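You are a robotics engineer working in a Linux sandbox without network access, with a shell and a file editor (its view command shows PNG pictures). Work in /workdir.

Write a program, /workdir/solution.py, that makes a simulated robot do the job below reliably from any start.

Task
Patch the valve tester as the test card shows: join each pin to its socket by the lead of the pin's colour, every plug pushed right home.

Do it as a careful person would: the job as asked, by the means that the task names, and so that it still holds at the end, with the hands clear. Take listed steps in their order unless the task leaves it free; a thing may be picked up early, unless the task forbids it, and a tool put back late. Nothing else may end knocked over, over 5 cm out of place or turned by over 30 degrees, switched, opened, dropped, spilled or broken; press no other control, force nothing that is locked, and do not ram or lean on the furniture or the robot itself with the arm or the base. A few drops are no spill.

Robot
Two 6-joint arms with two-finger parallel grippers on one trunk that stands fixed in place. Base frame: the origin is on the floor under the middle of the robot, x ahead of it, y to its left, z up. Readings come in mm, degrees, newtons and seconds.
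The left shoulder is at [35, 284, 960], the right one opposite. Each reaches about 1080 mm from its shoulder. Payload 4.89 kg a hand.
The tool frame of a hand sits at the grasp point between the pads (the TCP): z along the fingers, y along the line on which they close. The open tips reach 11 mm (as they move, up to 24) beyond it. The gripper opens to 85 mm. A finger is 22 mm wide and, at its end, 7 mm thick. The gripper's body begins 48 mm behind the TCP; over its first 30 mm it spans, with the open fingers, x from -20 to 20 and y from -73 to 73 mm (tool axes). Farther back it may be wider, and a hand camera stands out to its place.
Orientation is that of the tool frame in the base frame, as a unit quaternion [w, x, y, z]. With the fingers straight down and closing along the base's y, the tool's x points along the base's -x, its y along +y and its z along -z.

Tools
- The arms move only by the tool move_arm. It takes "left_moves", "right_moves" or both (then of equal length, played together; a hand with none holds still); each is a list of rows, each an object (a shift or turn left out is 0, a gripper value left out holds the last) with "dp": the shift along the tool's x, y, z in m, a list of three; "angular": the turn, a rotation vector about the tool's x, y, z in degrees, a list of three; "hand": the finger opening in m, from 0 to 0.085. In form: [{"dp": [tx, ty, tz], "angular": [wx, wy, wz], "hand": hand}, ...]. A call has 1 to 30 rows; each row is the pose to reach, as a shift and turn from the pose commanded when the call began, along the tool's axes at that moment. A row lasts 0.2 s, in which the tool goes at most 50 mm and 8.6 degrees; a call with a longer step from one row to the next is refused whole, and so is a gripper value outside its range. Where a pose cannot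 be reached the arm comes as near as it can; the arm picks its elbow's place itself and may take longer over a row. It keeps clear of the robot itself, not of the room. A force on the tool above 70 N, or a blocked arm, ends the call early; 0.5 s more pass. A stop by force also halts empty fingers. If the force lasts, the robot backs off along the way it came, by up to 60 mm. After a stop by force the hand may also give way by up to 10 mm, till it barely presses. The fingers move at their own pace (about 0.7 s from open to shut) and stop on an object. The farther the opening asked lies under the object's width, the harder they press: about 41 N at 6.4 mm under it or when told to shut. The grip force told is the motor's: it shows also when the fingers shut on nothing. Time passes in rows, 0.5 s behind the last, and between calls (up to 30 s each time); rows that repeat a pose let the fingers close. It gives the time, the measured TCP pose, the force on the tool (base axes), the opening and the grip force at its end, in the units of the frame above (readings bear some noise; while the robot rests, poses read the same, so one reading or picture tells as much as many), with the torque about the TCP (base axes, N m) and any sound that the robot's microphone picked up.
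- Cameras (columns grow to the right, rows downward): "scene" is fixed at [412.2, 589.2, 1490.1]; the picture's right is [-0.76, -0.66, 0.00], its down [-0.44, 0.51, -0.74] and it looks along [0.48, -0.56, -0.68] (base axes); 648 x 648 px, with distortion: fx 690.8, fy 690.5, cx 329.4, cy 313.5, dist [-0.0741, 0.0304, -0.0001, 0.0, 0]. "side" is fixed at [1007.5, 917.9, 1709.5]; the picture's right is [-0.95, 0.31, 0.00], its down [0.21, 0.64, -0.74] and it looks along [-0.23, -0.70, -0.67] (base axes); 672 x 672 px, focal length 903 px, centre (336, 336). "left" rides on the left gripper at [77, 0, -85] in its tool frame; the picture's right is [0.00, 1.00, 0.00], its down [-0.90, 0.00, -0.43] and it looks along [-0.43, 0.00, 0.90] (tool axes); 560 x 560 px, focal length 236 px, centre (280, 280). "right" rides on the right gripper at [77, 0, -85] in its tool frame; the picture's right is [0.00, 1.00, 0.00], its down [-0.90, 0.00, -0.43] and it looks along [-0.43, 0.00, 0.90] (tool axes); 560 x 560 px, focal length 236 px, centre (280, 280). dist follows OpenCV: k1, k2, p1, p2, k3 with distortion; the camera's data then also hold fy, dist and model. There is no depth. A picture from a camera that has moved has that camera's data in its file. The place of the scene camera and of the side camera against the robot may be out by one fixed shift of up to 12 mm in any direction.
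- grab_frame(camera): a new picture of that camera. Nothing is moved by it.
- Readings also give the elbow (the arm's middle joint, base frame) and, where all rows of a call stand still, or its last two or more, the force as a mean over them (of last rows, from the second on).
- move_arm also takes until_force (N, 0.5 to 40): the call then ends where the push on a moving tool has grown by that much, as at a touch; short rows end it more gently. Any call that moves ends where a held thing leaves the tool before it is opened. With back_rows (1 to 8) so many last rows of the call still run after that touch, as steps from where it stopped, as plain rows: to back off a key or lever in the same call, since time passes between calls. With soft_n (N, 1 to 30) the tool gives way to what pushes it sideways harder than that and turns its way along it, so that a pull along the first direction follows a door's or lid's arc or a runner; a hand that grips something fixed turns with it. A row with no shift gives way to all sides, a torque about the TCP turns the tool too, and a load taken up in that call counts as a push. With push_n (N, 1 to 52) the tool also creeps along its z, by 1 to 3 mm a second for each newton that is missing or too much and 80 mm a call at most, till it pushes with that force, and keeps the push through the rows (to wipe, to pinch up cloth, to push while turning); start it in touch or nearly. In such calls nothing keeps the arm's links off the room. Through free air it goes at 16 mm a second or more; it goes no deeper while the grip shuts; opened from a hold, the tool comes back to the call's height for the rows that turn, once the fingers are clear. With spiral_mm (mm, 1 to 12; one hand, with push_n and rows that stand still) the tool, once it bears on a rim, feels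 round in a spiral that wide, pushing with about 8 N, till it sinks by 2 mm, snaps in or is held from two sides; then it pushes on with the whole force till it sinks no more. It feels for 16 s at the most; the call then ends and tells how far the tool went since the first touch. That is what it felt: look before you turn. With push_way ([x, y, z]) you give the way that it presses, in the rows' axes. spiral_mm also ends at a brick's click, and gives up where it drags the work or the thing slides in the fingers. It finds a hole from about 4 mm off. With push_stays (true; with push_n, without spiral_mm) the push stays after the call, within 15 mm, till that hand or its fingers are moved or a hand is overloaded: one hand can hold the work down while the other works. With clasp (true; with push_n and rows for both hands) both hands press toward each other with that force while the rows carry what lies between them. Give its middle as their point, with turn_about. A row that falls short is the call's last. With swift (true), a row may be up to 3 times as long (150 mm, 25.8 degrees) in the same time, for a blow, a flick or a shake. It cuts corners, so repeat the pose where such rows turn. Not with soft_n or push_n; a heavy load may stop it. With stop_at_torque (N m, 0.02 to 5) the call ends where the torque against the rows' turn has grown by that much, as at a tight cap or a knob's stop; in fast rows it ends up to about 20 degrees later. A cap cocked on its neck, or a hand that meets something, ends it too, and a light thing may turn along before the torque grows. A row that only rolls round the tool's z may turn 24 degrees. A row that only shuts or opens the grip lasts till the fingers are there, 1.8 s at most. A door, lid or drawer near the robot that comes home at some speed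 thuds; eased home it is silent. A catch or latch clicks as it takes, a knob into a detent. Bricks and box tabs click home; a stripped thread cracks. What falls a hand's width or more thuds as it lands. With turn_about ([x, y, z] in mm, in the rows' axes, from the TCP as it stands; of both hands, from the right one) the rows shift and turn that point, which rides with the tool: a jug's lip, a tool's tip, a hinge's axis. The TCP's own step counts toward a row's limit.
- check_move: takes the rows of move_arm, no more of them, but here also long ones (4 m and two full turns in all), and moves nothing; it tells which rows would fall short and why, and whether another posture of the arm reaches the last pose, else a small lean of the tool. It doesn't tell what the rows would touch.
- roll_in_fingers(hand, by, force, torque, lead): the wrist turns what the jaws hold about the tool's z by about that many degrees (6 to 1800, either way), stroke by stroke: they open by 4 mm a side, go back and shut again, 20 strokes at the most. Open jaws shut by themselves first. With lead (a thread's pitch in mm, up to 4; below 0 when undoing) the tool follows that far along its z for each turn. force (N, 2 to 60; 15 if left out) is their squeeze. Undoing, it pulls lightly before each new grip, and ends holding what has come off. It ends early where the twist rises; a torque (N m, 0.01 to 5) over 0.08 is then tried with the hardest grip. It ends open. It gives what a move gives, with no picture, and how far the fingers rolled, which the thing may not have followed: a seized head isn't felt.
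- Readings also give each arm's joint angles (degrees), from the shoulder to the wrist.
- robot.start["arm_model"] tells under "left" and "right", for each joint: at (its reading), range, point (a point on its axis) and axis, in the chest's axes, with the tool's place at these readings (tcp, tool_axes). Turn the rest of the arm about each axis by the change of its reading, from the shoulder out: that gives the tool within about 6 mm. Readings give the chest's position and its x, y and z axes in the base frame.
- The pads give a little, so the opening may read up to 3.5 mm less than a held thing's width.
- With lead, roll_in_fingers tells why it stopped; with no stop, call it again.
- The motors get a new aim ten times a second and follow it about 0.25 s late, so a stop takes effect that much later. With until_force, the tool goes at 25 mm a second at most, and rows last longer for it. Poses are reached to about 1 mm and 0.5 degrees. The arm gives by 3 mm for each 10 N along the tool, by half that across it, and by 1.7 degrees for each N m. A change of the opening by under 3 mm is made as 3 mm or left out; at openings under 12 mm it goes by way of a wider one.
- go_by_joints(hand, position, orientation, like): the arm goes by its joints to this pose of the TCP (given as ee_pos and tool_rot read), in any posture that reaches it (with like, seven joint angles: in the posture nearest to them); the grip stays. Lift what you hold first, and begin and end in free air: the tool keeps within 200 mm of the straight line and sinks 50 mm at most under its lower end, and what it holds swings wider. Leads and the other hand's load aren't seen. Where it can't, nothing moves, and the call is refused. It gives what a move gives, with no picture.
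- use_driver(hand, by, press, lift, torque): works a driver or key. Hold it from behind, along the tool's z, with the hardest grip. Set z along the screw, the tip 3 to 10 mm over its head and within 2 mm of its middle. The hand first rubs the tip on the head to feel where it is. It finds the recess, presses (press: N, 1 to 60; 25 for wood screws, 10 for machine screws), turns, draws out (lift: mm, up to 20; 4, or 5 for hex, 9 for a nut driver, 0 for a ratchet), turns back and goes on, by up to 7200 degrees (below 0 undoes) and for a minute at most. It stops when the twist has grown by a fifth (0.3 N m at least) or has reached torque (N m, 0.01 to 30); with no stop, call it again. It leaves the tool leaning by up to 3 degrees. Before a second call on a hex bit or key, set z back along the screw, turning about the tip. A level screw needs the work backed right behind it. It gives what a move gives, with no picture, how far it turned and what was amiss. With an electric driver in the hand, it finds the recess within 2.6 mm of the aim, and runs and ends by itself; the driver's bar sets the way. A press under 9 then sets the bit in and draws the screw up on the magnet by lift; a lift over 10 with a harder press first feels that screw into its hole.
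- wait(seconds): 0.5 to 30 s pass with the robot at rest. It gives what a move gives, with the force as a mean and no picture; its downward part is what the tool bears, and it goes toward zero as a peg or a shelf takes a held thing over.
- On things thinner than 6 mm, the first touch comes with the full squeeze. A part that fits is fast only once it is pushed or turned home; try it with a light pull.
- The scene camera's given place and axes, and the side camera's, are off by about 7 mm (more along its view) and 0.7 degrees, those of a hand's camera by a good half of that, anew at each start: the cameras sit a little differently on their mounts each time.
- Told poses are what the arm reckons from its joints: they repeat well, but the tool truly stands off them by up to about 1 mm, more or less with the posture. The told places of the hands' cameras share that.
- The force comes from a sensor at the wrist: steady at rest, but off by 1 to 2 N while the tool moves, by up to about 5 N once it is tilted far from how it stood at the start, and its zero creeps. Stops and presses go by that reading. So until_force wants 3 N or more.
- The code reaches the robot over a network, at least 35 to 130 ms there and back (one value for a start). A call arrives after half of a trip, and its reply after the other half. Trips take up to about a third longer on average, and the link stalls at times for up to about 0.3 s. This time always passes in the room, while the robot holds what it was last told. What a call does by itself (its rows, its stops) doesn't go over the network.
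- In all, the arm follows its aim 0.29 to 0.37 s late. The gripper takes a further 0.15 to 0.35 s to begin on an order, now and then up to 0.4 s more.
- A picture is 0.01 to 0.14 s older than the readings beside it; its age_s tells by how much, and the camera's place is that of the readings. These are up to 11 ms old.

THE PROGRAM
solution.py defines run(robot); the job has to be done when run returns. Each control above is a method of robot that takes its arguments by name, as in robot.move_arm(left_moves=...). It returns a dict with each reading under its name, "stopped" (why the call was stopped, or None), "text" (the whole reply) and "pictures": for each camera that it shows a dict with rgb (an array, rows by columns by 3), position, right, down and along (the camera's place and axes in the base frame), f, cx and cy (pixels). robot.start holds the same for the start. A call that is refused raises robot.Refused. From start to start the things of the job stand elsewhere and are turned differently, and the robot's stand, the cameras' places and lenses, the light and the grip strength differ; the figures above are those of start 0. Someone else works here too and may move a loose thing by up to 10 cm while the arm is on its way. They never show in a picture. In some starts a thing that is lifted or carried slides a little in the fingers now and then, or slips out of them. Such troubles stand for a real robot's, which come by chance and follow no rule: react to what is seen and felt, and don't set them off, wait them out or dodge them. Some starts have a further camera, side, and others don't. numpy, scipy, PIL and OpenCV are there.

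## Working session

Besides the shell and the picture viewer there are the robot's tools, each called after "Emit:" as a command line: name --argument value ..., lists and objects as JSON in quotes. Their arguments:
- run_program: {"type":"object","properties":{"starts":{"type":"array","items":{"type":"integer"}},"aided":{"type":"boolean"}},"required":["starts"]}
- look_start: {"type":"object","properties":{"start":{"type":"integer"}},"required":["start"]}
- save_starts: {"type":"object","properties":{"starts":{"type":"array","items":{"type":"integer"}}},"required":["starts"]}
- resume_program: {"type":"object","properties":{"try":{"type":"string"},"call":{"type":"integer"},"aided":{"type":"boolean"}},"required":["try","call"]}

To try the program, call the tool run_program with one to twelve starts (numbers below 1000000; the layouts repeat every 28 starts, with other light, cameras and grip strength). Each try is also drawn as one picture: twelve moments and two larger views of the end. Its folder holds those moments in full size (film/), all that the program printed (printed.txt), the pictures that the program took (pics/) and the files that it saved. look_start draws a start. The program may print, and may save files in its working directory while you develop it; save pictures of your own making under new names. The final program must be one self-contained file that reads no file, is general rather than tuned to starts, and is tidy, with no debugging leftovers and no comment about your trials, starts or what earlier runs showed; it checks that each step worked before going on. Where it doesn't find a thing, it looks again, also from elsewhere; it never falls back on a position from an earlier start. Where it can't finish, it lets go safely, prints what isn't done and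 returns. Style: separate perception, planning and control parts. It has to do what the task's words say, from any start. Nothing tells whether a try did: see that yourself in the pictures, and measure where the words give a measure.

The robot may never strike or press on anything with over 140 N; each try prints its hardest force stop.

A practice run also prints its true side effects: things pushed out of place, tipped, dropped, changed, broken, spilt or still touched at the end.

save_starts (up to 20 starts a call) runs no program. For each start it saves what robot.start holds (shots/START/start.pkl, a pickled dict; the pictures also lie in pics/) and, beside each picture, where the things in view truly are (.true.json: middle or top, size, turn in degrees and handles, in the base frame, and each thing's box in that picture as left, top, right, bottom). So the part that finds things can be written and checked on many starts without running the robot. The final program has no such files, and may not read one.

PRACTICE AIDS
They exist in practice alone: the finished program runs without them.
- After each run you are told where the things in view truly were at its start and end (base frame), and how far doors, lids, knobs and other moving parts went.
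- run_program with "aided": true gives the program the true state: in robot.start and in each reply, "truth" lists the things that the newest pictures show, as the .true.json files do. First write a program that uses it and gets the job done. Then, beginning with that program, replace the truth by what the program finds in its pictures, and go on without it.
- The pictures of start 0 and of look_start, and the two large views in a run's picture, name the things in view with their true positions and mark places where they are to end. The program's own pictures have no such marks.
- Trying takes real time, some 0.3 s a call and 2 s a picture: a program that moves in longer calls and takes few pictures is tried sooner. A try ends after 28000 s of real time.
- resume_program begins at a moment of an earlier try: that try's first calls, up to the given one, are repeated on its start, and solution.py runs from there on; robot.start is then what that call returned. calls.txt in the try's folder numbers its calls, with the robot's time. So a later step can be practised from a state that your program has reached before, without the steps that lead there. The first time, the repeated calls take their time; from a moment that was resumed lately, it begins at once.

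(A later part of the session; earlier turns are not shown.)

```bash
cd /workdir && ls && wc -l src/* && cat build.sh dev_hooks.py e4.py ed.py
```

```text
base.py
build.sh
cam.py
crop.py
dev.py
dev_hooks.py
e1.py
e2.py
e3.py
e4.py
e5.py
e6.py
e7.py
ed.py
mont.py
pics
runs
shots
show.py
solution.py
src
start0
t1.py
t10.py
t11.py
t12.py
t13.py
t14.py
t15.py
t16.py
t17.py
t18.py
t19.py
t2.py
t20.py
t3.py
t4.py
t5.py
t6.py
t7.py
t8.py
t9.py
v
  224 src/00_head.py
   69 src/10_camera.py
  131 src/20_panel.py
  309 src/30_plugs.py
   64 src/35_room.py
   72 src/50_kin.py
  313 src/55_plan.py
  104 src/70_control.py
  420 src/80_job.py
 1706 total
#!/bin/bash
cd /workdir; cat src/[0-9]*.py "$@" > solution.py; python -c "import ast;ast.parse(open('solution.py').read())"; python -m pyflakes solution.py 2>/dev/null; wc -l solution.py
# ---------------------------------------------------------------- development hooks
import pickle as _pk, time as _tm, sys as _sys, traceback as _tb, re as _re
np.set_printoptions(precision=1, suppress=True, linewidth=250)
_N=[0,0]; _T0=_tm.time(); TAG=['']; PEEK=[True]
def _fmt(x):
    if isinstance(x,Plug): return 'Plug(mid %s ax %s)'%(x.middle,np.array2string(x.axis,precision=2))
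    if isinstance(x,(float,np.floating)): return '%.2f'%x
    if isinstance(x,dict): return '{'+', '.join('%s: %s'%(k,_fmt(v)) for k,v in x.items())+'}'
    if isinstance(x,(list,tuple)): return '['+', '.join(_fmt(v) for v in x)+']'
    return str(x)
def note(*a):
    with open('log.txt','a') as f: f.write(' '.join(_fmt(x) for x in a)+'\n')
def dump(name,x): _pk.dump(x,open(name+'.pkl','wb'))
def _caller(skip=()):
    f=_sys._getframe(2)
    while f.f_code.co_name.startswith(('<','_')) or f.f_code.co_name in skip: f=f.f_back
    return f.f_code.co_name
_look=Arms.look
def _look2(self,hand):
    v=_look(self,hand); _N[0]+=1; _N[1]+=1
    d=dict(v.picture); d['rgb']=cv2.imencode('.png',v.picture['rgb'][:,:,::-1])[1]
    d.update(hand=hand,tool=tuple(v.tool),opening=v.opening,mount=self.mounts[hand],other=tuple(self.pose(OTHER[hand])),other_opening=self.opening(OTHER[hand]),time=self.reading['time'],palette=self.palettes[hand] and self.palettes[hand].__dict__,grips={h:tuple(g) for h,g in getattr(self,'_grips',{}).items()})
    name=f"s{_N[0]:03d}_{hand}_{_caller(('view_from','peek'))}{TAG[0]}"
    _pk.dump(d,open(name+'.pkl','wb')); note(f'   [{_N[1]}] snap',name); v.name=name
    return v
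Arms.look=_look2
def peek(job,*cams):
    if not PEEK[0]: return
    job.arms._grips=job.grips
    for c in cams:
        if c in HANDS: job.arms.look(c)
        else:
            r=job.arms.robot.grab_frame(camera=c); _N[0]+=1; _N[1]+=1
            name=f"s{_N[0]:03d}_{c}_{_caller(('peek',))}{TAG[0]}.jpg"; cv2.imwrite(name,r['pictures'][c]['rgb'][:,:,::-1]); note(f'   [{_N[1]}] snap',name)
            if r.get('truth'): note('   truth',[(t['centre'],t['yaw'],t['tilt']) for t in r['truth'] if t['name']==TAG[0][1:]+' test plug'])
_send=Arms.send
def _send2(self,paths,openings=None,**o):
    ok=_send(self,paths,openings,**o); _N[1]+=1; r=self.reading
    s=f"   [{_N[1]}] {_caller(('move','go','travel','view_from','grip','press','feel'))} t={r['time']} real={_tm.time()-_T0:.0f} n={len(next(iter(paths.values())))} {({k:v for k,v in o.items() if k!='push_way'}) or ''}"
    for h in paths: s+=f" {h[0].upper()} {self.pose(h).p} e={gap(self.pose(h),paths[h][-1])[0]:.1f}/{gap(self.pose(h),paths[h][-1])[1]:.1f} F={self.force(h)} o={self.opening(h)}"
    extra=[l[:150] for l in r['text'].split('\n') if ':' in l and not l.startswith(('left_','right_','time','chest','left joints','right joints','stopped'))]
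    note(s,('STOP '+r['stopped'][:130]) if r['stopped'] else '',extra or '')
    return ok
Arms.send=_send2
_wait=Arms.wait
def _wait2(self,s):
    _wait(self,s); _N[1]+=1
Arms.wait=_wait2
_patch=Job.patch
def _patch2(self,c):
    TAG[0]='_'+c; self.arms._grips=self.grips; note('=====',c); return _patch(self,c)
Job.patch=_patch2
def run(robot):
    job=Job(robot)
    try:
        job.survey()
        order=patching_order(job.targets,job.covered); note('order',order)
        for c in order:
            job.patch(c)
        for h in HANDS: job.rest(h)
        TAG[0]='_end'
        T=job.plan.tester
        for h in HANDS:
            for place in ((260,20,180,0),(260,45,180-35*SIDE[h],-30*SIDE[h])):
                pose=looking(T.origin+T.uphill*25+T.normal*30,*place)
                try: job.view_from(h,pose)
                except Setback: pass
            job.rest(h)
        print('all done')
    except Exception as e:
        note(_tb.format_exc()); print('failed',TAG,repr(e)[:200]); peek(job,'scene','left','right')
def sub(path,old,new,count=1):
    s=open(path).read(); assert old in s,(path,old[:60]); open(path,'w').write(s.replace(old,new,count))
def cut(path,start,end,new):
    s=open(path).read(); i=s.index(start); j=s.index(end,i) if end else len(s); open(path,'w').write(s[:i]+new+s[j:])
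J='src/80_job.py'; C='src/70_control.py'; P='src/55_plan.py'; H='src/00_head.py'; G='src/30_plugs.py'; R='src/35_room.py'; N='src/20_panel.py'; K='src/50_kin.py'
```

```bash
cd /workdir && cat src/00_head.py src/10_camera.py src/20_panel.py
```

```text
"""Patch the valve tester as its test card shows.

Each lead is lifted from the bench by one plug. The other hand takes the plug that
hangs down, so that both ends stay under control, and the two plugs are pushed home
one after the other. The parts are: geometry, perception, planning, control, the job.
"""
from collections import namedtuple
from itertools import product

import cv2
import numpy as np
from scipy.optimize import least_squares
from scipy.spatial.transform import Rotation

# The test card (pin colour -> socket), and the tester's two rows from left to right.
CARD = {"brown": "ANODE A", "red": "GRID A", "orange": "CATH A",
        "yellow": "HEAT 1", "green": "HEAT 2", "blue": "ANODE B",
        "purple": "GRID B", "grey": "CATH B", "white": "TAP"}
PIN_ROW = ["brown", "red", "orange", "yellow", "green", "blue", "purple", "grey", "white"]
SOCKET_ROW = ["CATH A", "GRID A", "ANODE A", "CATH B", "GRID B", "ANODE B",
              "HEAT 1", "HEAT 2", "TAP"]

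# Sizes of the parts, in mm and degrees. Lengths on a plug count from the tip of its pin.
PITCH, ROW_GAP, SLOPE = 34.0, 55.0, 20.0
PIN_ROW_HEIGHT = 42.5
TESTER_FRONT, TESTER_BACK, TESTER_HALF_WIDTH, DECK_HEIGHT = -34.0, 168.0, 167.0, 33.0
DISC_RADII = (11.0, 9.5)
PIN_END, BARREL_MIDDLE, PINCH, BARREL_END, PLUG_END = 17.5, 32.5, 39.5, 47.5, 57.0
PIN_RADIUS, BARREL_RADIUS = 2.0, 6.0
CABLE_LENGTH = 228.0
CARD_WIDTH, CARD_HEIGHT, CARD_LEAN = 380.0, 285.0, 30.0

# The hand, in tool axes.
FINGER_TIP, FINGER_HALF_WIDTH, FINGER_THICKNESS = 24.0, 11.0, 7.0

HANDS = ("left", "right")
OTHER = {"left": "right", "right": "left"}
SIDE = {"left": 1.0, "right": -1.0}


class Setback(Exception):
    """A step did not work out; the job decides how to go on."""


# ======================================================================== geometry

EX, EY, UP = np.eye(3)
FINGERS_DOWN = np.diag([-1.0, 1.0, -1.0])

Pose = namedtuple("Pose", "p R")


def unit(v):
    v = np.asarray(v, float)
    return v / np.linalg.norm(v, axis=-1, keepdims=True)


def across(v, axis):
    """The part of v that is square to the unit vector axis."""
    return v - axis * np.dot(v, axis)


def turn(axis, degrees):
    """The matrix of a turn about a unit axis."""
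    return cv2.Rodrigues(np.asarray(axis, float) * np.radians(degrees))[0]


def turn_between(a, b):
    """The matrix of the shortest turn that takes unit vector a to b."""
    axis = np.cross(a, b)
    size = np.linalg.norm(axis)
    return np.eye(3) if size < 1e-9 else turn(axis / size, angle_between(a, b))


def angle_between(a, b):
    return float(np.degrees(np.arctan2(np.linalg.norm(np.cross(a, b)), np.dot(a, b))))


def rotation_vector(matrix):
    """A turn as its axis times its angle in degrees."""
    return np.degrees(cv2.Rodrigues(np.ascontiguousarray(matrix))[0].ravel())


def heading(degrees):
    return np.array([np.cos(np.radians(degrees)), np.sin(np.radians(degrees)), 0.0])


def frame(z, x):
    z = unit(z)
    x = unit(across(np.asarray(x, float), z))
    return np.column_stack([x, np.cross(z, x), z])


def shifted(pose, shift):
    return Pose(pose.p + shift, pose.R)


def leaning(lean, side, roll=0.0):
    """Tool axes whose wrist leans from upright toward the level direction side."""
    tip = turn(unit(np.cross(UP, side)), lean)
    return tip @ turn(UP, roll) @ FINGERS_DOWN


def tilt_and_roll(axes):
    """Split tool axes into a roll about the vertical and a tilt after it."""
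    tilt = turn_between(-UP, axes[:, 2])
    x = tilt.T @ axes[:, 0]
    return rotation_vector(tilt), float(np.degrees(np.arctan2(-x[1], -x[0])))


def blend(a, b, shares):
    """Poses on the way from a to b. The roll never passes the wrist's stop."""
    (tilt_a, roll_a), (tilt_b, roll_b) = tilt_and_roll(a.R), tilt_and_roll(b.R)
    poses = []
    for s in shares:
        tilt = cv2.Rodrigues(np.radians(tilt_a + s * (tilt_b - tilt_a)))[0]
        roll = turn(UP, roll_a + s * (roll_b - roll_a))
        poses.append(Pose(a.p + s * (b.p - a.p), tilt @ roll @ FINGERS_DOWN))
    return poses


def gap(a, b):
    """How far two poses lie apart, in mm and in degrees."""
    return (float(np.linalg.norm(a.p - b.p)),
            float(np.linalg.norm(rotation_vector(a.R.T @ b.R))))


def segment_distance(points, start, end):
    """How far points lie from a segment, and at what share of its length."""
    span = end - start
    share = (points - start) @ span / (span @ span + 1e-9)
    nearest = start + np.clip(share, 0, 1)[..., None] * span
    return np.linalg.norm(points - nearest, axis=-1), share


def box_distance(points, low, high):
    """How far points lie outside a box; below 0 within it."""
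    over = np.maximum(np.subtract(low, points), np.subtract(points, high))
    return np.linalg.norm(np.maximum(over, 0), axis=-1) + np.minimum(over.max(axis=-1), 0)


def finger_tip(opening):
    """How far the fingers reach beyond the TCP; they swing back as they open."""
    return FINGER_TIP - 13.0 * (opening / 85.0) ** 2.3


class Plug(namedtuple("Plug", "tip axis")):
    """A plug's place: the tip of its pin and the way that the pin points."""

    def at(self, length):
        return self.tip - self.axis * length

    @property
    def middle(self):
        return self.at(BARREL_MIDDLE)

    @property
    def slant(self):
        """Of a plug in tool axes: its angle to the fingers."""
        return float(np.degrees(np.arctan2(self.axis[0], self.axis[2])))

    def distance(self, points):
        """How far points lie from the plug's middle line."""
        return segment_distance(points, self.tip, self.at(PLUG_END))[0]

    def in_tool(self, pose):
        return Plug(pose.R.T @ (self.tip - pose.p), pose.R.T @ self.axis)

    def in_base(self, pose):
        return Plug(pose.p + pose.R @ self.tip, pose.R @ self.axis)


class Tester:
    """The tester's place: its middle pin and the heading of its depth."""

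    def __init__(self, origin, yaw):
        self.origin, self.yaw = np.asarray(origin, float), float(yaw)
        self.bench = self.origin[2] - PIN_ROW_HEIGHT
        self.back = heading(yaw)
        self.row = np.cross(self.back, UP)
        slope = np.radians(SLOPE)
        self.uphill = self.back * np.cos(slope) + UP * np.sin(slope)
        self.normal = UP * np.cos(slope) - self.back * np.sin(slope)

    def socket(self, row, column):
        return self.origin + self.row * PITCH * (column - 4) + self.uphill * ROW_GAP * row

    def height(self, points):
        """How far points lie over the panel's plane."""
        return (points - self.origin) @ self.normal

    def local(self, points):
        """Points as depth, place along the rows and height, from the middle pin."""
        return (points - self.origin) @ np.column_stack([self.back, self.row, UP])

    def distance(self, points):
        """How far points lie outside the tester's body, at least; below 0 within it."""
        depth, place, height = np.moveaxis(self.local(points), -1, 0)
        return np.max([TESTER_FRONT - depth, depth - TESTER_BACK, np.abs(place) - TESTER_HALF_WIDTH,
                       height - DECK_HEIGHT, self.height(points)], axis=0)

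    def hides(self, point, eye):
        return bool(self.distance(np.linspace(point, eye, 60)).min() < 0)


class Card:
    """The test card's place: the middle of its lower edge and the heading of its lean."""

    def __init__(self, origin, yaw):
        self.origin, self.back = np.asarray(origin, float), heading(yaw)
        self.row = np.cross(self.back, UP)
        lean = np.radians(CARD_LEAN)
        self.rise = self.back * np.sin(lean) + UP * np.cos(lean)

    def distance(self, points):
        """How far points lie from the card and the stand under it."""
        offsets = points - self.origin
        card = offsets @ np.column_stack([self.row, self.rise, np.cross(self.row, self.rise)])
        stand = offsets @ np.column_stack([self.row, self.back, UP])
        return np.minimum(
            box_distance(card, (-CARD_WIDTH / 2, 0, -8), (CARD_WIDTH / 2, CARD_HEIGHT, 0)),
            box_distance(stand, (-150, 25, -200), (150, 200, 0)))


# ====================================================================== perception

class View:
    """A hand camera's picture, with the camera's place put right for its mount."""

    def __init__(self, hand, picture, tool, opening, mount, palette):
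        self.hand, self.picture, self.tool, self.opening = hand, picture, tool, opening
        self.rgb = np.asarray(picture["rgb"], np.float32)
        self.f = float(picture["f"])
        self.centre = np.array([picture["cx"], picture["cy"]], float) - 0.5
        told = np.column_stack([picture["right"], picture["down"], picture["along"]])
        self.told = Pose(np.asarray(picture["position"], float), told)
        self.set_mount(mount)
        self.palette, self.matches = palette, {}

    def set_mount(self, mount):
        self.position = self.told.p + self.told.R @ mount[:3]
        self.axes = self.told.R @ cv2.Rodrigues(np.radians(mount[3:]))[0]

    def project(self, points):
        seen = (np.asarray(points, float) - self.position) @ self.axes
        return self.centre + self.f * seen[..., :2] / np.maximum(seen[..., 2:], 1e-3)

    def rays(self, pixels):
        flat = (np.asarray(pixels, float) - self.centre) / self.f
        return unit(np.concatenate([flat, np.ones_like(flat[..., :1])], -1) @ self.axes.T)

    def on_plane(self, pixels, point, normal):
        rays = self.rays(pixels)
        reach = np.dot(point - self.position, normal) / (rays @ normal)
        return self.position + rays * reach[..., None]

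    def sample(self, points, image=None):
        """The image's values where a two-dimensional array of points shows; 0 outside."""
        pixels = np.clip(self.project(points), -99, 9999).astype(np.float32)
        return cv2.remap(self.rgb if image is None else image,
                         pixels[..., 0], pixels[..., 1], cv2.INTER_LINEAR)

    def match(self, colour):
        if colour not in self.matches:
            self.matches[colour] = self.palette.match(self.rgb, colour) * self.clear()
        return self.matches[colour]

    def solid(self):
        """Where the picture shows anything but the bare bench and the hand's own fingers."""
        if None not in self.matches:
            self.matches[None] = self.palette.solid(self.rgb) * self.clear()
        return self.matches[None]

    def clear(self):
        """1 where the picture shows the room, 0 where the hand's own fingers are."""
        mask = np.ones(self.rgb.shape[:2], np.float32)
        half, tip = self.opening / 2, finger_tip(self.opening)
        for side in (-1, 1):
            pad = [(half, tip + 1), (half + 9, tip + 1), (half, tip - 42), (half + 12, tip - 42)]
            link = [(half, tip - 42), (half + 16, tip - 34), (55 + half / 2, -62), (8, -55), (8, -90)]
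            palm = [(0, -47), (22, -47), (45, -70), (0, -90)]
            for outline, width in ((pad, 12), (link, 14), (palm, 18)):
                corners = np.array([(x, side * y, z) for x in (-width, width) for y, z in outline])
                pixels = self.project(self.tool.p + corners @ self.tool.R.T)
                cv2.fillConvexPoly(mask, cv2.convexHull(pixels.astype(np.int32)), 0.0)
        return mask


def level_grid(xs, ys, height):
    x, y = np.meshgrid(xs, ys, indexing="ij")
    return np.stack([x, y, np.full_like(x, height, dtype=float)], -1)


# --- the tester

# The white pin has the panel's own colour, so it is of no use as a mark.
MARKS = [(row, column) for row in (0, 1) for column in range(9) if (row, column) != (0, 8)]


def disc_map(view, xs, ys, height, radius):
    """How much each place of a level plane looks like a disc on the pale panel."""
    pale = view.sample(level_grid(xs, ys, height)).min(axis=2)
    step = xs[1] - xs[0]
    offsets = np.arange(-8, 9) * step
    distance = np.hypot(*np.meshgrid(offsets, offsets))
    inner = (distance < radius - 3).astype(np.float32)
    inside = cv2.filter2D(pale, -1, inner / inner.sum())
    arcs = []
    for angle in np.arange(0, 360, 60):
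        dx, dy = heading(angle)[:2] * (radius + 5) / step
        arcs.append(cv2.warpAffine(cv2.blur(pale, (3, 3)), np.float32([[1, 0, dx], [0, 1, dy]]),
                                   pale.shape[::-1]))
    around = np.sort(arcs, axis=0)[1]
    return np.clip((around - inside) / (around + inside + 40), 0, 0.3)


def search_tester(view, heights):
    """The place where the pattern of sockets fits best, and how well (0 to 1)."""
    step = 2.0
    xs, ys = np.arange(450, 1200, step), np.arange(-600, 600, step)
    rise = ROW_GAP * np.sin(np.radians(SLOPE))
    best, best_score = None, 0.0
    for height in heights:
        maps = [cv2.dilate(disc_map(view, xs, ys, height + rise * row, DISC_RADII[row]),
                           np.ones((3, 3))) for row in (0, 1)]
        for yaw in np.arange(-40, 41, 2.0):
            pattern = Tester(np.zeros(3), yaw)
            total = np.zeros_like(maps[0])
            for row, column in MARKS:
                dx, dy = np.round(pattern.socket(row, column)[:2] / step).astype(int)
                total += np.roll(maps[row], (-dx, -dy), axis=(0, 1))
            total = cv2.blur(total, (3, 3)) / (0.3 * len(MARKS))
            i, j = np.unravel_index(total.argmax(), total.shape)
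            if total[i, j] > best_score:
                best, best_score = Tester([xs[i], ys[j], height], yaw), float(total[i, j])
    return best, best_score


def find_disc(view, tester, mark, reach):
    """The pixel of a socket's middle, from the rim of its disc; None if it is hidden."""
    radius = DISC_RADII[mark[0]]
    angles = np.linspace(0, 2 * np.pi, 36, endpoint=False)
    spokes = np.column_stack([np.cos(angles), np.sin(angles)])
    plane = np.array([tester.row, tester.uphill])
    centre = tester.socket(*mark)
    for span in (reach, 2.0):
        radii = np.arange(radius - span - 1.5, radius + span + 1.6, 0.25)
        colour = view.sample(centre + (spokes @ plane)[:, None] * radii[:, None])
        pale = cv2.GaussianBlur(colour.min(axis=2), (7, 1), 1.5)
        rise = pale[:, 8:] - pale[:, :-8]
        peak = np.clip(rise.argmax(axis=1), 1, rise.shape[1] - 2)
        before, top, after = (rise[np.arange(36), peak + k] for k in (-1, 0, 1))
        fine = np.clip(0.5 * (after - before) / (2 * top - before - after + 1e-6), -1, 1)
        miss = radii[4] + 0.25 * (peak + fine) - radius
        sharp = top > max(12.0, 0.5 * np.percentile(top, 75))
        if sharp.sum() < 20:
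            return None
        model = np.column_stack([spokes, np.ones(36)])
        weight = sharp.astype(float)
        for _ in range(6):
            fit = np.linalg.lstsq(model * weight[:, None], miss * weight, rcond=None)[0]
            left = miss - model @ fit
            weight = sharp / np.sqrt(1 + (left / 0.4) ** 2)
        centre = centre + fit[:2] @ plane
    if (sharp & (np.abs(left) < 0.6)).sum() < 24 or abs(fit[2]) > 0.8:
        return None
    return view.project(centre)


def find_discs(view, tester, reach=3.0):
    found = {mark: find_disc(view, tester, mark, reach) for mark in MARKS}
    return {mark: pixel for mark, pixel in found.items() if pixel is not None}


def disc_errors(view, tester, discs):
    if not discs:
        return np.zeros(0)
    points = np.array([tester.socket(*mark) for mark in discs])
    return (view.project(points) - np.array(list(discs.values()))).ravel()


def follow_tester(view, tester, mark, reach):
    """The tester as a view shows it round one socket, and how many sockets bear that out.

    reach is how far it may lie from where it is thought to be, in mm.
    """
    before = tester
    for span in (reach, 2.0):
        discs = find_discs(view, tester, span)
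        if not discs:
            return tester, 0
        doubts = np.repeat([0.4 + np.linalg.norm(tester.socket(*other) - tester.socket(*mark)) / 50
                            for other in discs], 2)

        def errors(x):
            guess = Tester(before.origin + x[:3], before.yaw + x[3])
            return np.append(disc_errors(view, guess, discs) / doubts, x / (reach, reach, 1, reach / 10))

        x = least_squares(errors, np.zeros(4), loss="soft_l1").x
        tester = Tester(before.origin + x[:3], before.yaw + x[3])
    return tester, len(discs)


def calibrate(views, tester, mounts):
    """Fit the tester's place and the cameras' mounts to views of the sockets."""
    for reach in (5.0, 3.0, 2.0):
        discs = [find_discs(view, tester, reach) for view in views]

        def errors(x):
            guess = Tester(x[:3], x[3])
            for view in views:
                view.set_mount(x[4:10] if view.hand == "left" else x[10:16])
            spread = np.tile([4.0, 4.0, 4.0, 0.4, 0.4, 0.4], 2)
            return np.concatenate([disc_errors(view, guess, seen) / 0.6
                                   for view, seen in zip(views, discs)] + [x[4:] / spread])

        start = np.concatenate([tester.origin, [tester.yaw], mounts["left"], mounts["right"]])
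        x = least_squares(errors, start, loss="soft_l1").x
        misses = errors(x)[:-12] * 0.6
        tester, mounts = Tester(x[:3], x[3]), {"left": x[4:10], "right": x[10:16]}
    counts = [len(seen) for seen in discs]
    return tester, mounts, counts, float(np.sqrt(np.mean(misses ** 2))) if len(misses) else 99.0
```

```bash
cd /workdir && cat src/30_plugs.py src/35_room.py
```

```text
# --- colours

# Twins have nearly the same tint and differ in brightness; the darker one comes first.
TWIN_PAIRS = (("grey", "white"), ("brown", "orange"))
TWINS = {**dict(TWIN_PAIRS), **{light: dark for dark, light in TWIN_PAIRS}}


def tint(rgb):
    """A colour without its brightness, as two numbers."""
    rgb = np.asarray(rgb, np.float32)
    logs = 1.15 * np.log(rgb + 0.12 * rgb.max(axis=-1, keepdims=True) + 5)
    return logs @ np.float32([[0.707, 0.408], [0.0, -0.816], [-0.707, 0.408]])


def brightness(rgb):
    return np.log(np.max(rgb, axis=-1) + 6)


class Palette:
    """How one camera shows the bench and the nine colours, taken from the tester's pins."""

    def __init__(self, views, tester):
        angles = np.linspace(0, 2 * np.pi, 24, endpoint=False)[:, None]
        ring = 7.5 * (np.cos(angles) * tester.row + np.sin(angles) * tester.uphill)
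        pins = np.array([tester.socket(0, column) for column in range(9)])
        strip = pins * [1, 1, 0] + UP * tester.bench - tester.back * 65
        discs = np.median([np.median(view.sample(pins[:, None] + ring), 1) for view in views], 0)
        bench = np.median([np.median(view.sample(strip[None])[0], 0) for view in views], 0)
        self.tints = dict(zip(PIN_ROW, tint(discs)))
        self.neutral, self.bench = self.tints["grey"], tint(bench)

    def shaded(self, colour, share):
        """The colour's tint, paled by gloss (share under 1) or deepened by shade."""
        return self.neutral + share * (self.tints[colour] - self.neutral)

    def match(self, rgb, colour):
        """For each pixel, how much it shows this colour rather than the bench (0 to 1)."""
        tints, own = tint(rgb), self.shaded(colour, 0.9)
        edge, share = segment_distance(tints, self.bench, own)
        deep = self.shaded(colour, 1.9 if colour == "brown" else 1.6) + 0.35 * (self.neutral - self.bench)
        off = np.minimum(edge, segment_distance(tints, own, deep)[0])
        lit = np.clip((rgb.max(axis=-1) - 14) / 14, 0, 1)
        if colour in ("grey", "white"):
            lit = np.clip((rgb.max(axis=-1) - 30) / 20, 0, 1)
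        return (np.clip(1.5 * share - 0.25, 0, 1) * np.clip(2 - off / 0.14, 0, 1) * lit
                ).astype(np.float32)

    def solid(self, rgb):
        """For each pixel, how much it differs from the bare bench (0 to 1)."""
        off = np.linalg.norm(tint(rgb) - self.bench, axis=-1)
        return np.clip(off / 0.12 - 0.7, 0, 1).astype(np.float32)

    def is_like(self, rgb, colour):
        """Whether a barrel has the tint of this colour or of its twin."""
        def miss(name):
            return segment_distance(tint(rgb), self.shaded(name, 0.85), self.shaded(name, 1.4))[0]

        return min(PIN_ROW, key=miss) in (colour, TWINS.get(colour))


# --- plugs

def climb(score, start, spread, rounds=9, count=500):
    """The best numbers near start, by drawing guesses ever closer round the best so far."""
    random = np.random.default_rng(0)
    mean, scatter = np.asarray(start, float), np.diag(np.square(spread).astype(float))
    for _ in range(rounds):
        guesses = random.multivariate_normal(mean, scatter, count, method="eigh")
        guesses[0] = mean
        best = guesses[np.argsort(score(guesses))[-count // 14:]]
        mean, scatter = best.mean(axis=0), 0.15 * scatter + 1.1 * np.cov(best.T)
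    return mean, float(score(mean[None])[0])


def plug_outline():
    """Test points in (+) and beside (-) a plug: length, rim, margin, offset and weight.

    Seen at a slant, an end of the barrel bulges by its rim; a margin is kept in the picture.
    """
    points = []
    for side in (-1, 1):
        for length in np.linspace(PIN_END + 3, BARREL_END - 3, 5):
            points += [(length, 0, 0, side * 2.0, 0.5), (length, 0, 0, side * 4.8, 1.0),
                       (length, 0, 0, side * 7.2, -1.0), (length, 0, 0, side * 9.0, -0.5)]
        for end, way in ((PIN_END, -1), (BARREL_END, 1)):
            for margin in (1.2, 3.0):
                points += [(end, way * 4.0, -way * margin, side * 4.5, 1.0),
                           (end, way * 4.0, way * margin, side * 4.8, -1.0)]
        points += [(BARREL_END + 5, 0, 0, side * 1.5, 1.0), (PIN_END - 9, 0, 0, side * 3.3, -0.5),
                   (PLUG_END + 4 + side * 3, 0, 0, 0, 1.0), (-5 + side * 2, 0, 0, 0, -1.0)]
    points = np.array(points)
    points[:, 4] /= points[:, 4].clip(0).sum()
    return points.T


PLUG_OUTLINE = plug_outline()
LEAST_FIT = 0.55


def outline_score(view, image, tips, axes):
    """How well plugs at these places fit a picture of their colour (up to 1)."""
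    length, rim, margin, offset, weight = PLUG_OUTLINE
    rays = unit(tips - axes * BARREL_MIDDLE - view.position)
    cosine = np.abs(np.sum(axes * rays, axis=1, keepdims=True))
    sine = np.sqrt(np.maximum(1 - cosine ** 2, 0.1))
    lengths = length + (rim * cosine + margin) / sine
    points = (tips[:, None] - axes[:, None] * lengths[..., None]
              + unit(np.cross(axes, rays))[:, None] * offset[:, None])
    seen = view.sample(points, image)
    return seen @ weight - np.abs(seen @ (np.minimum(weight, 0) * np.sign(offset)))


def fit_plug(views, colour, guess, shift, swing):
    """The plug near guess that fits the views best, and how well.

    shift is the doubt about its place along x, y and z, swing that about its sideways
    and its upward turn.
    """
    images = [view.match(colour) for view in views]
    level = frame(guess.axis, np.cross(UP if abs(guess.axis[2]) < 0.9 else EX, guess.axis))

    def places(x):
        axes = unit(guess.axis + np.radians(x[:, 3:]) @ level[:, :2].T)
        return guess.middle + x[:, :3] + axes * BARREL_MIDDLE, axes

    def score(x):
        tips, axes = places(x)
        return np.mean([outline_score(v, image, tips, axes) for v, image in zip(views, images)], 0)

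    spread = np.array([*shift, *swing], float)
    best, _ = climb(lambda x: score(x) - 0.004 * np.sum((x / spread) ** 2, axis=1),
                    np.zeros(5), spread)
    tips, axes = places(best[None])
    return Plug(tips[0], axes[0]), float(score(best[None])[0])


def rough_plugs(views, colour, places, axes, count):
    """The best few plugs with their middle at one of these places, along one of these axes."""
    fits = np.zeros((len(axes), len(places)))
    for view in views if len(places) else []:
        image = cv2.GaussianBlur(view.match(colour), (0, 0), 1.0)
        for fit, axis in zip(fits, axes):
            fit += outline_score(view, image, places + axis * BARREL_MIDDLE,
                                 np.broadcast_to(axis, places.shape)) / len(views)
    best, plugs = fits.max(axis=0), []
    while len(plugs) < count and np.any(best > 0.25):
        i = best.argmax()
        axis = axes[fits[:, i].argmax()]
        plugs.append(Plug(places[i] + axis * BARREL_MIDDLE, axis))
        best[plugs[-1].distance(places) < 9] = 0
    return plugs


def filled_places(views, colour, grid, allowed=True):
    """Those points of a grid round which every view shows the colour."""
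    points = grid.reshape(len(grid), -1, 3)
    filled = allowed * np.min([view.sample(points, cv2.blur(view.match(colour), (5, 5)))
                               for view in views], axis=0)
    order = np.argsort(-filled.ravel())[:min(6000, int((filled > 0.5).sum()))]
    return points.reshape(-1, 3)[order]


def barrel_colours(view, plug):
    """The colour of a lying plug's barrel, and that of the bench beside it."""
    side = unit(np.cross(plug.axis, plug.middle - view.position))
    line = np.array([plug.at(length) for length in np.linspace(PIN_END + 4, BARREL_END - 4, 12)])
    inside = view.sample(line[:, None] + side * np.linspace(-3, 3, 5)[:, None]).reshape(-1, 3)
    beside = view.sample(line[:, None] + side * np.array([[-20], [-14], [14], [20]])).reshape(-1, 3)
    bare = beside[np.argsort(view.palette.solid(beside), kind="stable")[:30]]
    return np.median(inside, axis=0), np.median(bare, axis=0)


Find = namedtuple("Find", "fit plug level")


def lying_plugs(view, colour, tester, middle, reach):
    """The plugs of a colour that lie on the bench round middle, best first.

    Plugs of its twin may be among them; a find's level, its brightness over the bench, tells.
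    """
    offsets = np.arange(-reach, reach, 2.0)
    grid = level_grid(middle[0] + offsets, middle[1] + offsets, tester.bench + BARREL_RADIUS)
    bare = cv2.blur(view.sample(grid, 1 - view.solid()), (25, 25))
    crowded = cv2.blur(view.sample(grid, view.match(colour)), (13, 13))
    places = filled_places([view], colour, grid,
                           (bare > 0.3) & (crowded < 0.8) & (tester.distance(grid) > 0))
    axes = np.array([heading(angle) for angle in range(0, 360, 12)])
    found = []
    for guess in rough_plugs([view], colour, places, axes, 6):
        if tester.hides(guess.middle, view.position):
            continue
        turned = Plug(guess.at(2 * BARREL_MIDDLE), -guess.axis)
        plug, fit = max((fit_plug([view], colour, start, (2, 2, 0.01), (5, 0.01))
                         for start in (guess, turned)), key=lambda result: result[1])
        barrel, bench = barrel_colours(view, plug)
        if fit > LEAST_FIT and view.palette.is_like(barrel, colour):
            found.append(Find(fit, plug, float(brightness(barrel) - brightness(bench))))
    return distinct(found)


def distinct(found):
    """Of finds at the same place only the best; the best come first."""
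    kept = []
    for find in sorted(found, key=lambda find: -find.fit):
        if all(other.plug.distance(find.plug.middle) > 9 for other in kept):
            kept.append(find)
    return kept


def lying_leads(views, tester):
    """The plugs of all nine leads, as far as the views show them: {colour: finds}."""
    found = {colour: [find for view in views
                      for find in lying_plugs(view, colour, tester, view.tool.p, 300)]
             for colour in PIN_ROW if colour != "white"}
    leads = {colour: distinct(finds)[:2] for colour, finds in found.items() if colour not in TWINS}
    for dark, light in TWIN_PAIRS:
        four = sorted(distinct(found[dark] + found.get(light, []))[:4], key=lambda find: find.level)
        if len(four) == 4 and four[2].level + four[3].level > four[0].level + four[1].level + 0.4:
            leads[dark], leads[light] = four[:2], four[2:]
    return {colour: finds for colour, finds in leads.items() if len(finds) == 2}


def clutter_under(view, pose, height):
    """How much lies where the open fingers of this pose come down or close (0 to 1)."""
    foot = pose.p + pose.R[:, 2] * FINGER_TIP
    along, aside = unit(across(pose.R[:, 0], UP)), unit(across(pose.R[:, 1], UP))
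    offsets = np.array([*range(-22, -9), *range(10, 23)], float)
    points = foot + along * np.arange(-16, 13, 2.0)[:, None, None] + aside * offsets[:, None]
    points[..., 2] = height + 5
    return float(view.sample(points, view.solid()).mean())


def hanging_plug(views, colour, middle, reach):
    """The plug that hangs within reach (x, y, z) of middle, from two views or more."""
    xs, ys, zs = (np.arange(c - r, c + r + 1, 2.5) for c, r in zip(middle, reach))
    grid = np.stack(np.meshgrid(xs, ys, zs, indexing="ij"), -1)
    axes = [-UP] + [unit(heading(angle) * slant - UP)
                    for slant in (0.25, 0.55) for angle in range(0, 360, 45)]
    guesses = rough_plugs(views, colour, filled_places(views, colour, grid), np.array(axes), 3)
    fits = [fit_plug(views, colour, guess, (2.5, 2.5, 2.5), (8, 8)) for guess in guesses]
    return max(fits, key=lambda result: result[1], default=(None, 0.0))



# --- a plug's edges

def plug_edges(sides):
    """Points on a plug's outline: length, offset, bulge, outward way (forward, aside), weight.

    sides are the lengths at which the barrel's sides can be seen.
    """
    points = [(2.0, 0.0, 0.0, 2.0, 1, 0, 2.0)]
    for side in (-1, 1):
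        points += [(length, side * PIN_RADIUS, 0, 0, 0, side, 0.5) for length in (3, 6, 9, 12)]
        points += [(length, side * BARREL_RADIUS, 0, 0, 0, side, 1.0) for length in sides]
        points += [(length, side * (4.2 - 0.17 * (length - BARREL_END)), 0, 0, 0, side, 0.7)
                   for length in (51, 53, 55)]
        points += [(PIN_END, side * offset, np.sqrt(BARREL_RADIUS ** 2 - offset ** 2), 0, 1, 0, 1.0)
                   for offset in (0.8, 3.0, 3.8, 4.6)]
        points += [(BARREL_END, side * 5.0, -3.3, 0, -1, 0, 2.5), (PLUG_END, side * 2.0, -1.5, 0, -1, 0, 1.0)]
    points = np.array(points, float)
    points[:, 6] /= points[:, 6].sum()
    return points.T


FREE_EDGES, HELD_EDGES = plug_edges(np.linspace(20, 45, 6)), plug_edges((18.5, 20.0, 21.5))


def edge_score(view, edges, tips, axes, reach):
    """How well the outlines of plugs at these places lie on the picture's edges (up to 1)."""
    length, offset, bulge, cap, forward, aside, weight = (column[:, None] for column in edges)
    centres = tips[:, None] - axes[:, None] * length
    rays = unit(centres - view.position)
    sides = unit(np.cross(axes[:, None], rays))
    fronts = np.cross(rays, sides)
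    cosine = np.abs(np.sum(axes[:, None] * rays, axis=2, keepdims=True))
    points = centres + sides * offset + fronts * (bulge * cosine + cap)
    step = reach * (fronts * forward + sides * aside)
    inner, outer = (np.log(view.sample(points + way * step) + 15) for way in (-1, 1))
    contrast = np.linalg.norm(outer - inner, axis=2)
    return contrast / (contrast + 0.3) @ weight[:, 0]


def held_plug(view, grip, touched=None):
    """How a plug sits in the fingers, from the hand's own view, and how well that fits.

    The view hardly tells how far off the plug is. If its pin stands on the panel of the
    touched tester, that tells.
    """
    def places(x):
        angles = np.radians(grip.slant + x[:, 3])
        axes = np.column_stack([np.sin(angles), 0 * angles, np.cos(angles)])
        pivots = grip.at(PINCH) + x[:, :3] @ np.array([grip.axis, EY, np.cross(EY, grip.axis)])
        tips, axes = view.tool.p + (pivots + axes * PINCH) @ view.tool.R.T, axes @ view.tool.R.T
        if touched:
            tips = tips - axes * (touched.height(tips) / (axes @ touched.normal))[:, None]
        return tips, axes

    def score(x, reach):
        doubt = np.sum(np.log1p((x / (2.0, 0.7, 1.0, 4.0)) ** 2), axis=1)
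        return edge_score(view, HELD_EDGES, *places(x), reach) - 0.02 * doubt

    spread = np.array([5.0, 0.6, 4.0, 8.0])
    rough, _ = climb(lambda x: score(x, 1.0), np.zeros(4), spread, rounds=6, count=1500)
    best, _ = climb(lambda x: score(x, 0.5), rough, spread / 3)
    tips, axes = places(best[None])
    return Plug(tips[0], axes[0]).in_tool(view.tool), float(edge_score(view, HELD_EDGES, tips, axes, 0.5)[0])


# --- the card and the bench

def find_card(views, tester):
    """The place of the test card, from its pale edges, and how well they fit (0 to 1)."""
    shares = np.linspace(0.06, 0.94, 12)
    half, ones = CARD_WIDTH / 2, np.ones_like(shares)
    edges = np.vstack([np.column_stack(edge) for edge in (
        (half * (2 * shares - 1), 0 * ones, 0 * ones, ones),
        (half * (2 * shares - 1), CARD_HEIGHT * ones, 0 * ones, -ones),
        (-half * ones, CARD_HEIGHT * shares, ones, 0 * ones),
        (half * ones, CARD_HEIGHT * shares, -ones, 0 * ones))])

    def score(x, margins):
        yaw, lean = np.radians(x[:, 3:4]), np.radians(CARD_LEAN)
        row = np.hstack([np.sin(yaw), -np.cos(yaw), 0 * yaw])[:, None]
        rise = np.cross(UP, row) * np.sin(lean) + UP * np.cos(lean)
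        total = 0
        for view in views:
            for margin in margins:
                for way in (1, -1):
                    flat = edges[:, :2] + way * margin * edges[:, 2:]
                    points = x[:, None, :3] + row * flat[:, :1] + rise * flat[:, 1:]
                    total = total + way * view.sample(points, view.match("white")).mean(axis=1)
        return total / len(views) / len(margins)

    start = [*(tester.origin + tester.back * 210 + UP * 70), tester.yaw]
    rough, _ = climb(lambda x: score(x, (8, 20, 40)), start, (50, 70, 12, 8))
    best, fit = climb(lambda x: score(x, (2, 4)), rough, (8, 8, 6, 3))
    return Card(best[:3], best[3]), fit


def bench_ends(views, tester):
    """Where the bare bench ends at its front and at its right, as x and y."""
    step = 4.0
    xs, ys = np.arange(400, 1100, step), np.arange(-1000, 600, step)
    grid = level_grid(xs, ys, tester.bench)
    bare = np.max([view.sample(grid, view.clear() - view.solid())
                   for view in views], axis=0) > 0.5
    return (float(xs[np.argmax(bare.sum(axis=1) * step > 200)]),
            float(ys[np.argmax(bare.sum(axis=0) * step > 100)]))


def covered_leads(view, leads, height):
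    """Pairs (lower, upper) of those leads (colour: plugs) that lie across each other."""
    offsets = np.arange(-320, 321.0)
    grid = level_grid(view.tool.p[0] + offsets, view.tool.p[1] + offsets, height + 3)

    def parts(mask, plugs):
        labels = cv2.connectedComponents(mask.astype(np.uint8))[1]
        cells = [np.round(plug.middle - grid[0, 0])[:2].clip(0, 640).astype(int) for plug in plugs]
        return labels, [labels[i, j] for i, j in cells]

    shown = {colour: view.sample(grid, view.match(colour)) > 0.4 for colour in leads}
    bodies, broken = {}, []
    for colour, plugs in leads.items():
        labels, own = parts(shown[colour], plugs)
        body = np.isin(labels, [label for label in own if label])
        bodies[colour] = cv2.dilate(body.astype(np.uint8), np.ones((5, 5))) > 0
        if len(set(own)) == 2 and all(own):
            broken.append(colour)
    return {(colour, other) for colour in broken for other in leads if other != colour
            and len(set(parts(shown[colour] | bodies[other], leads[colour])[1])) == 1}
```

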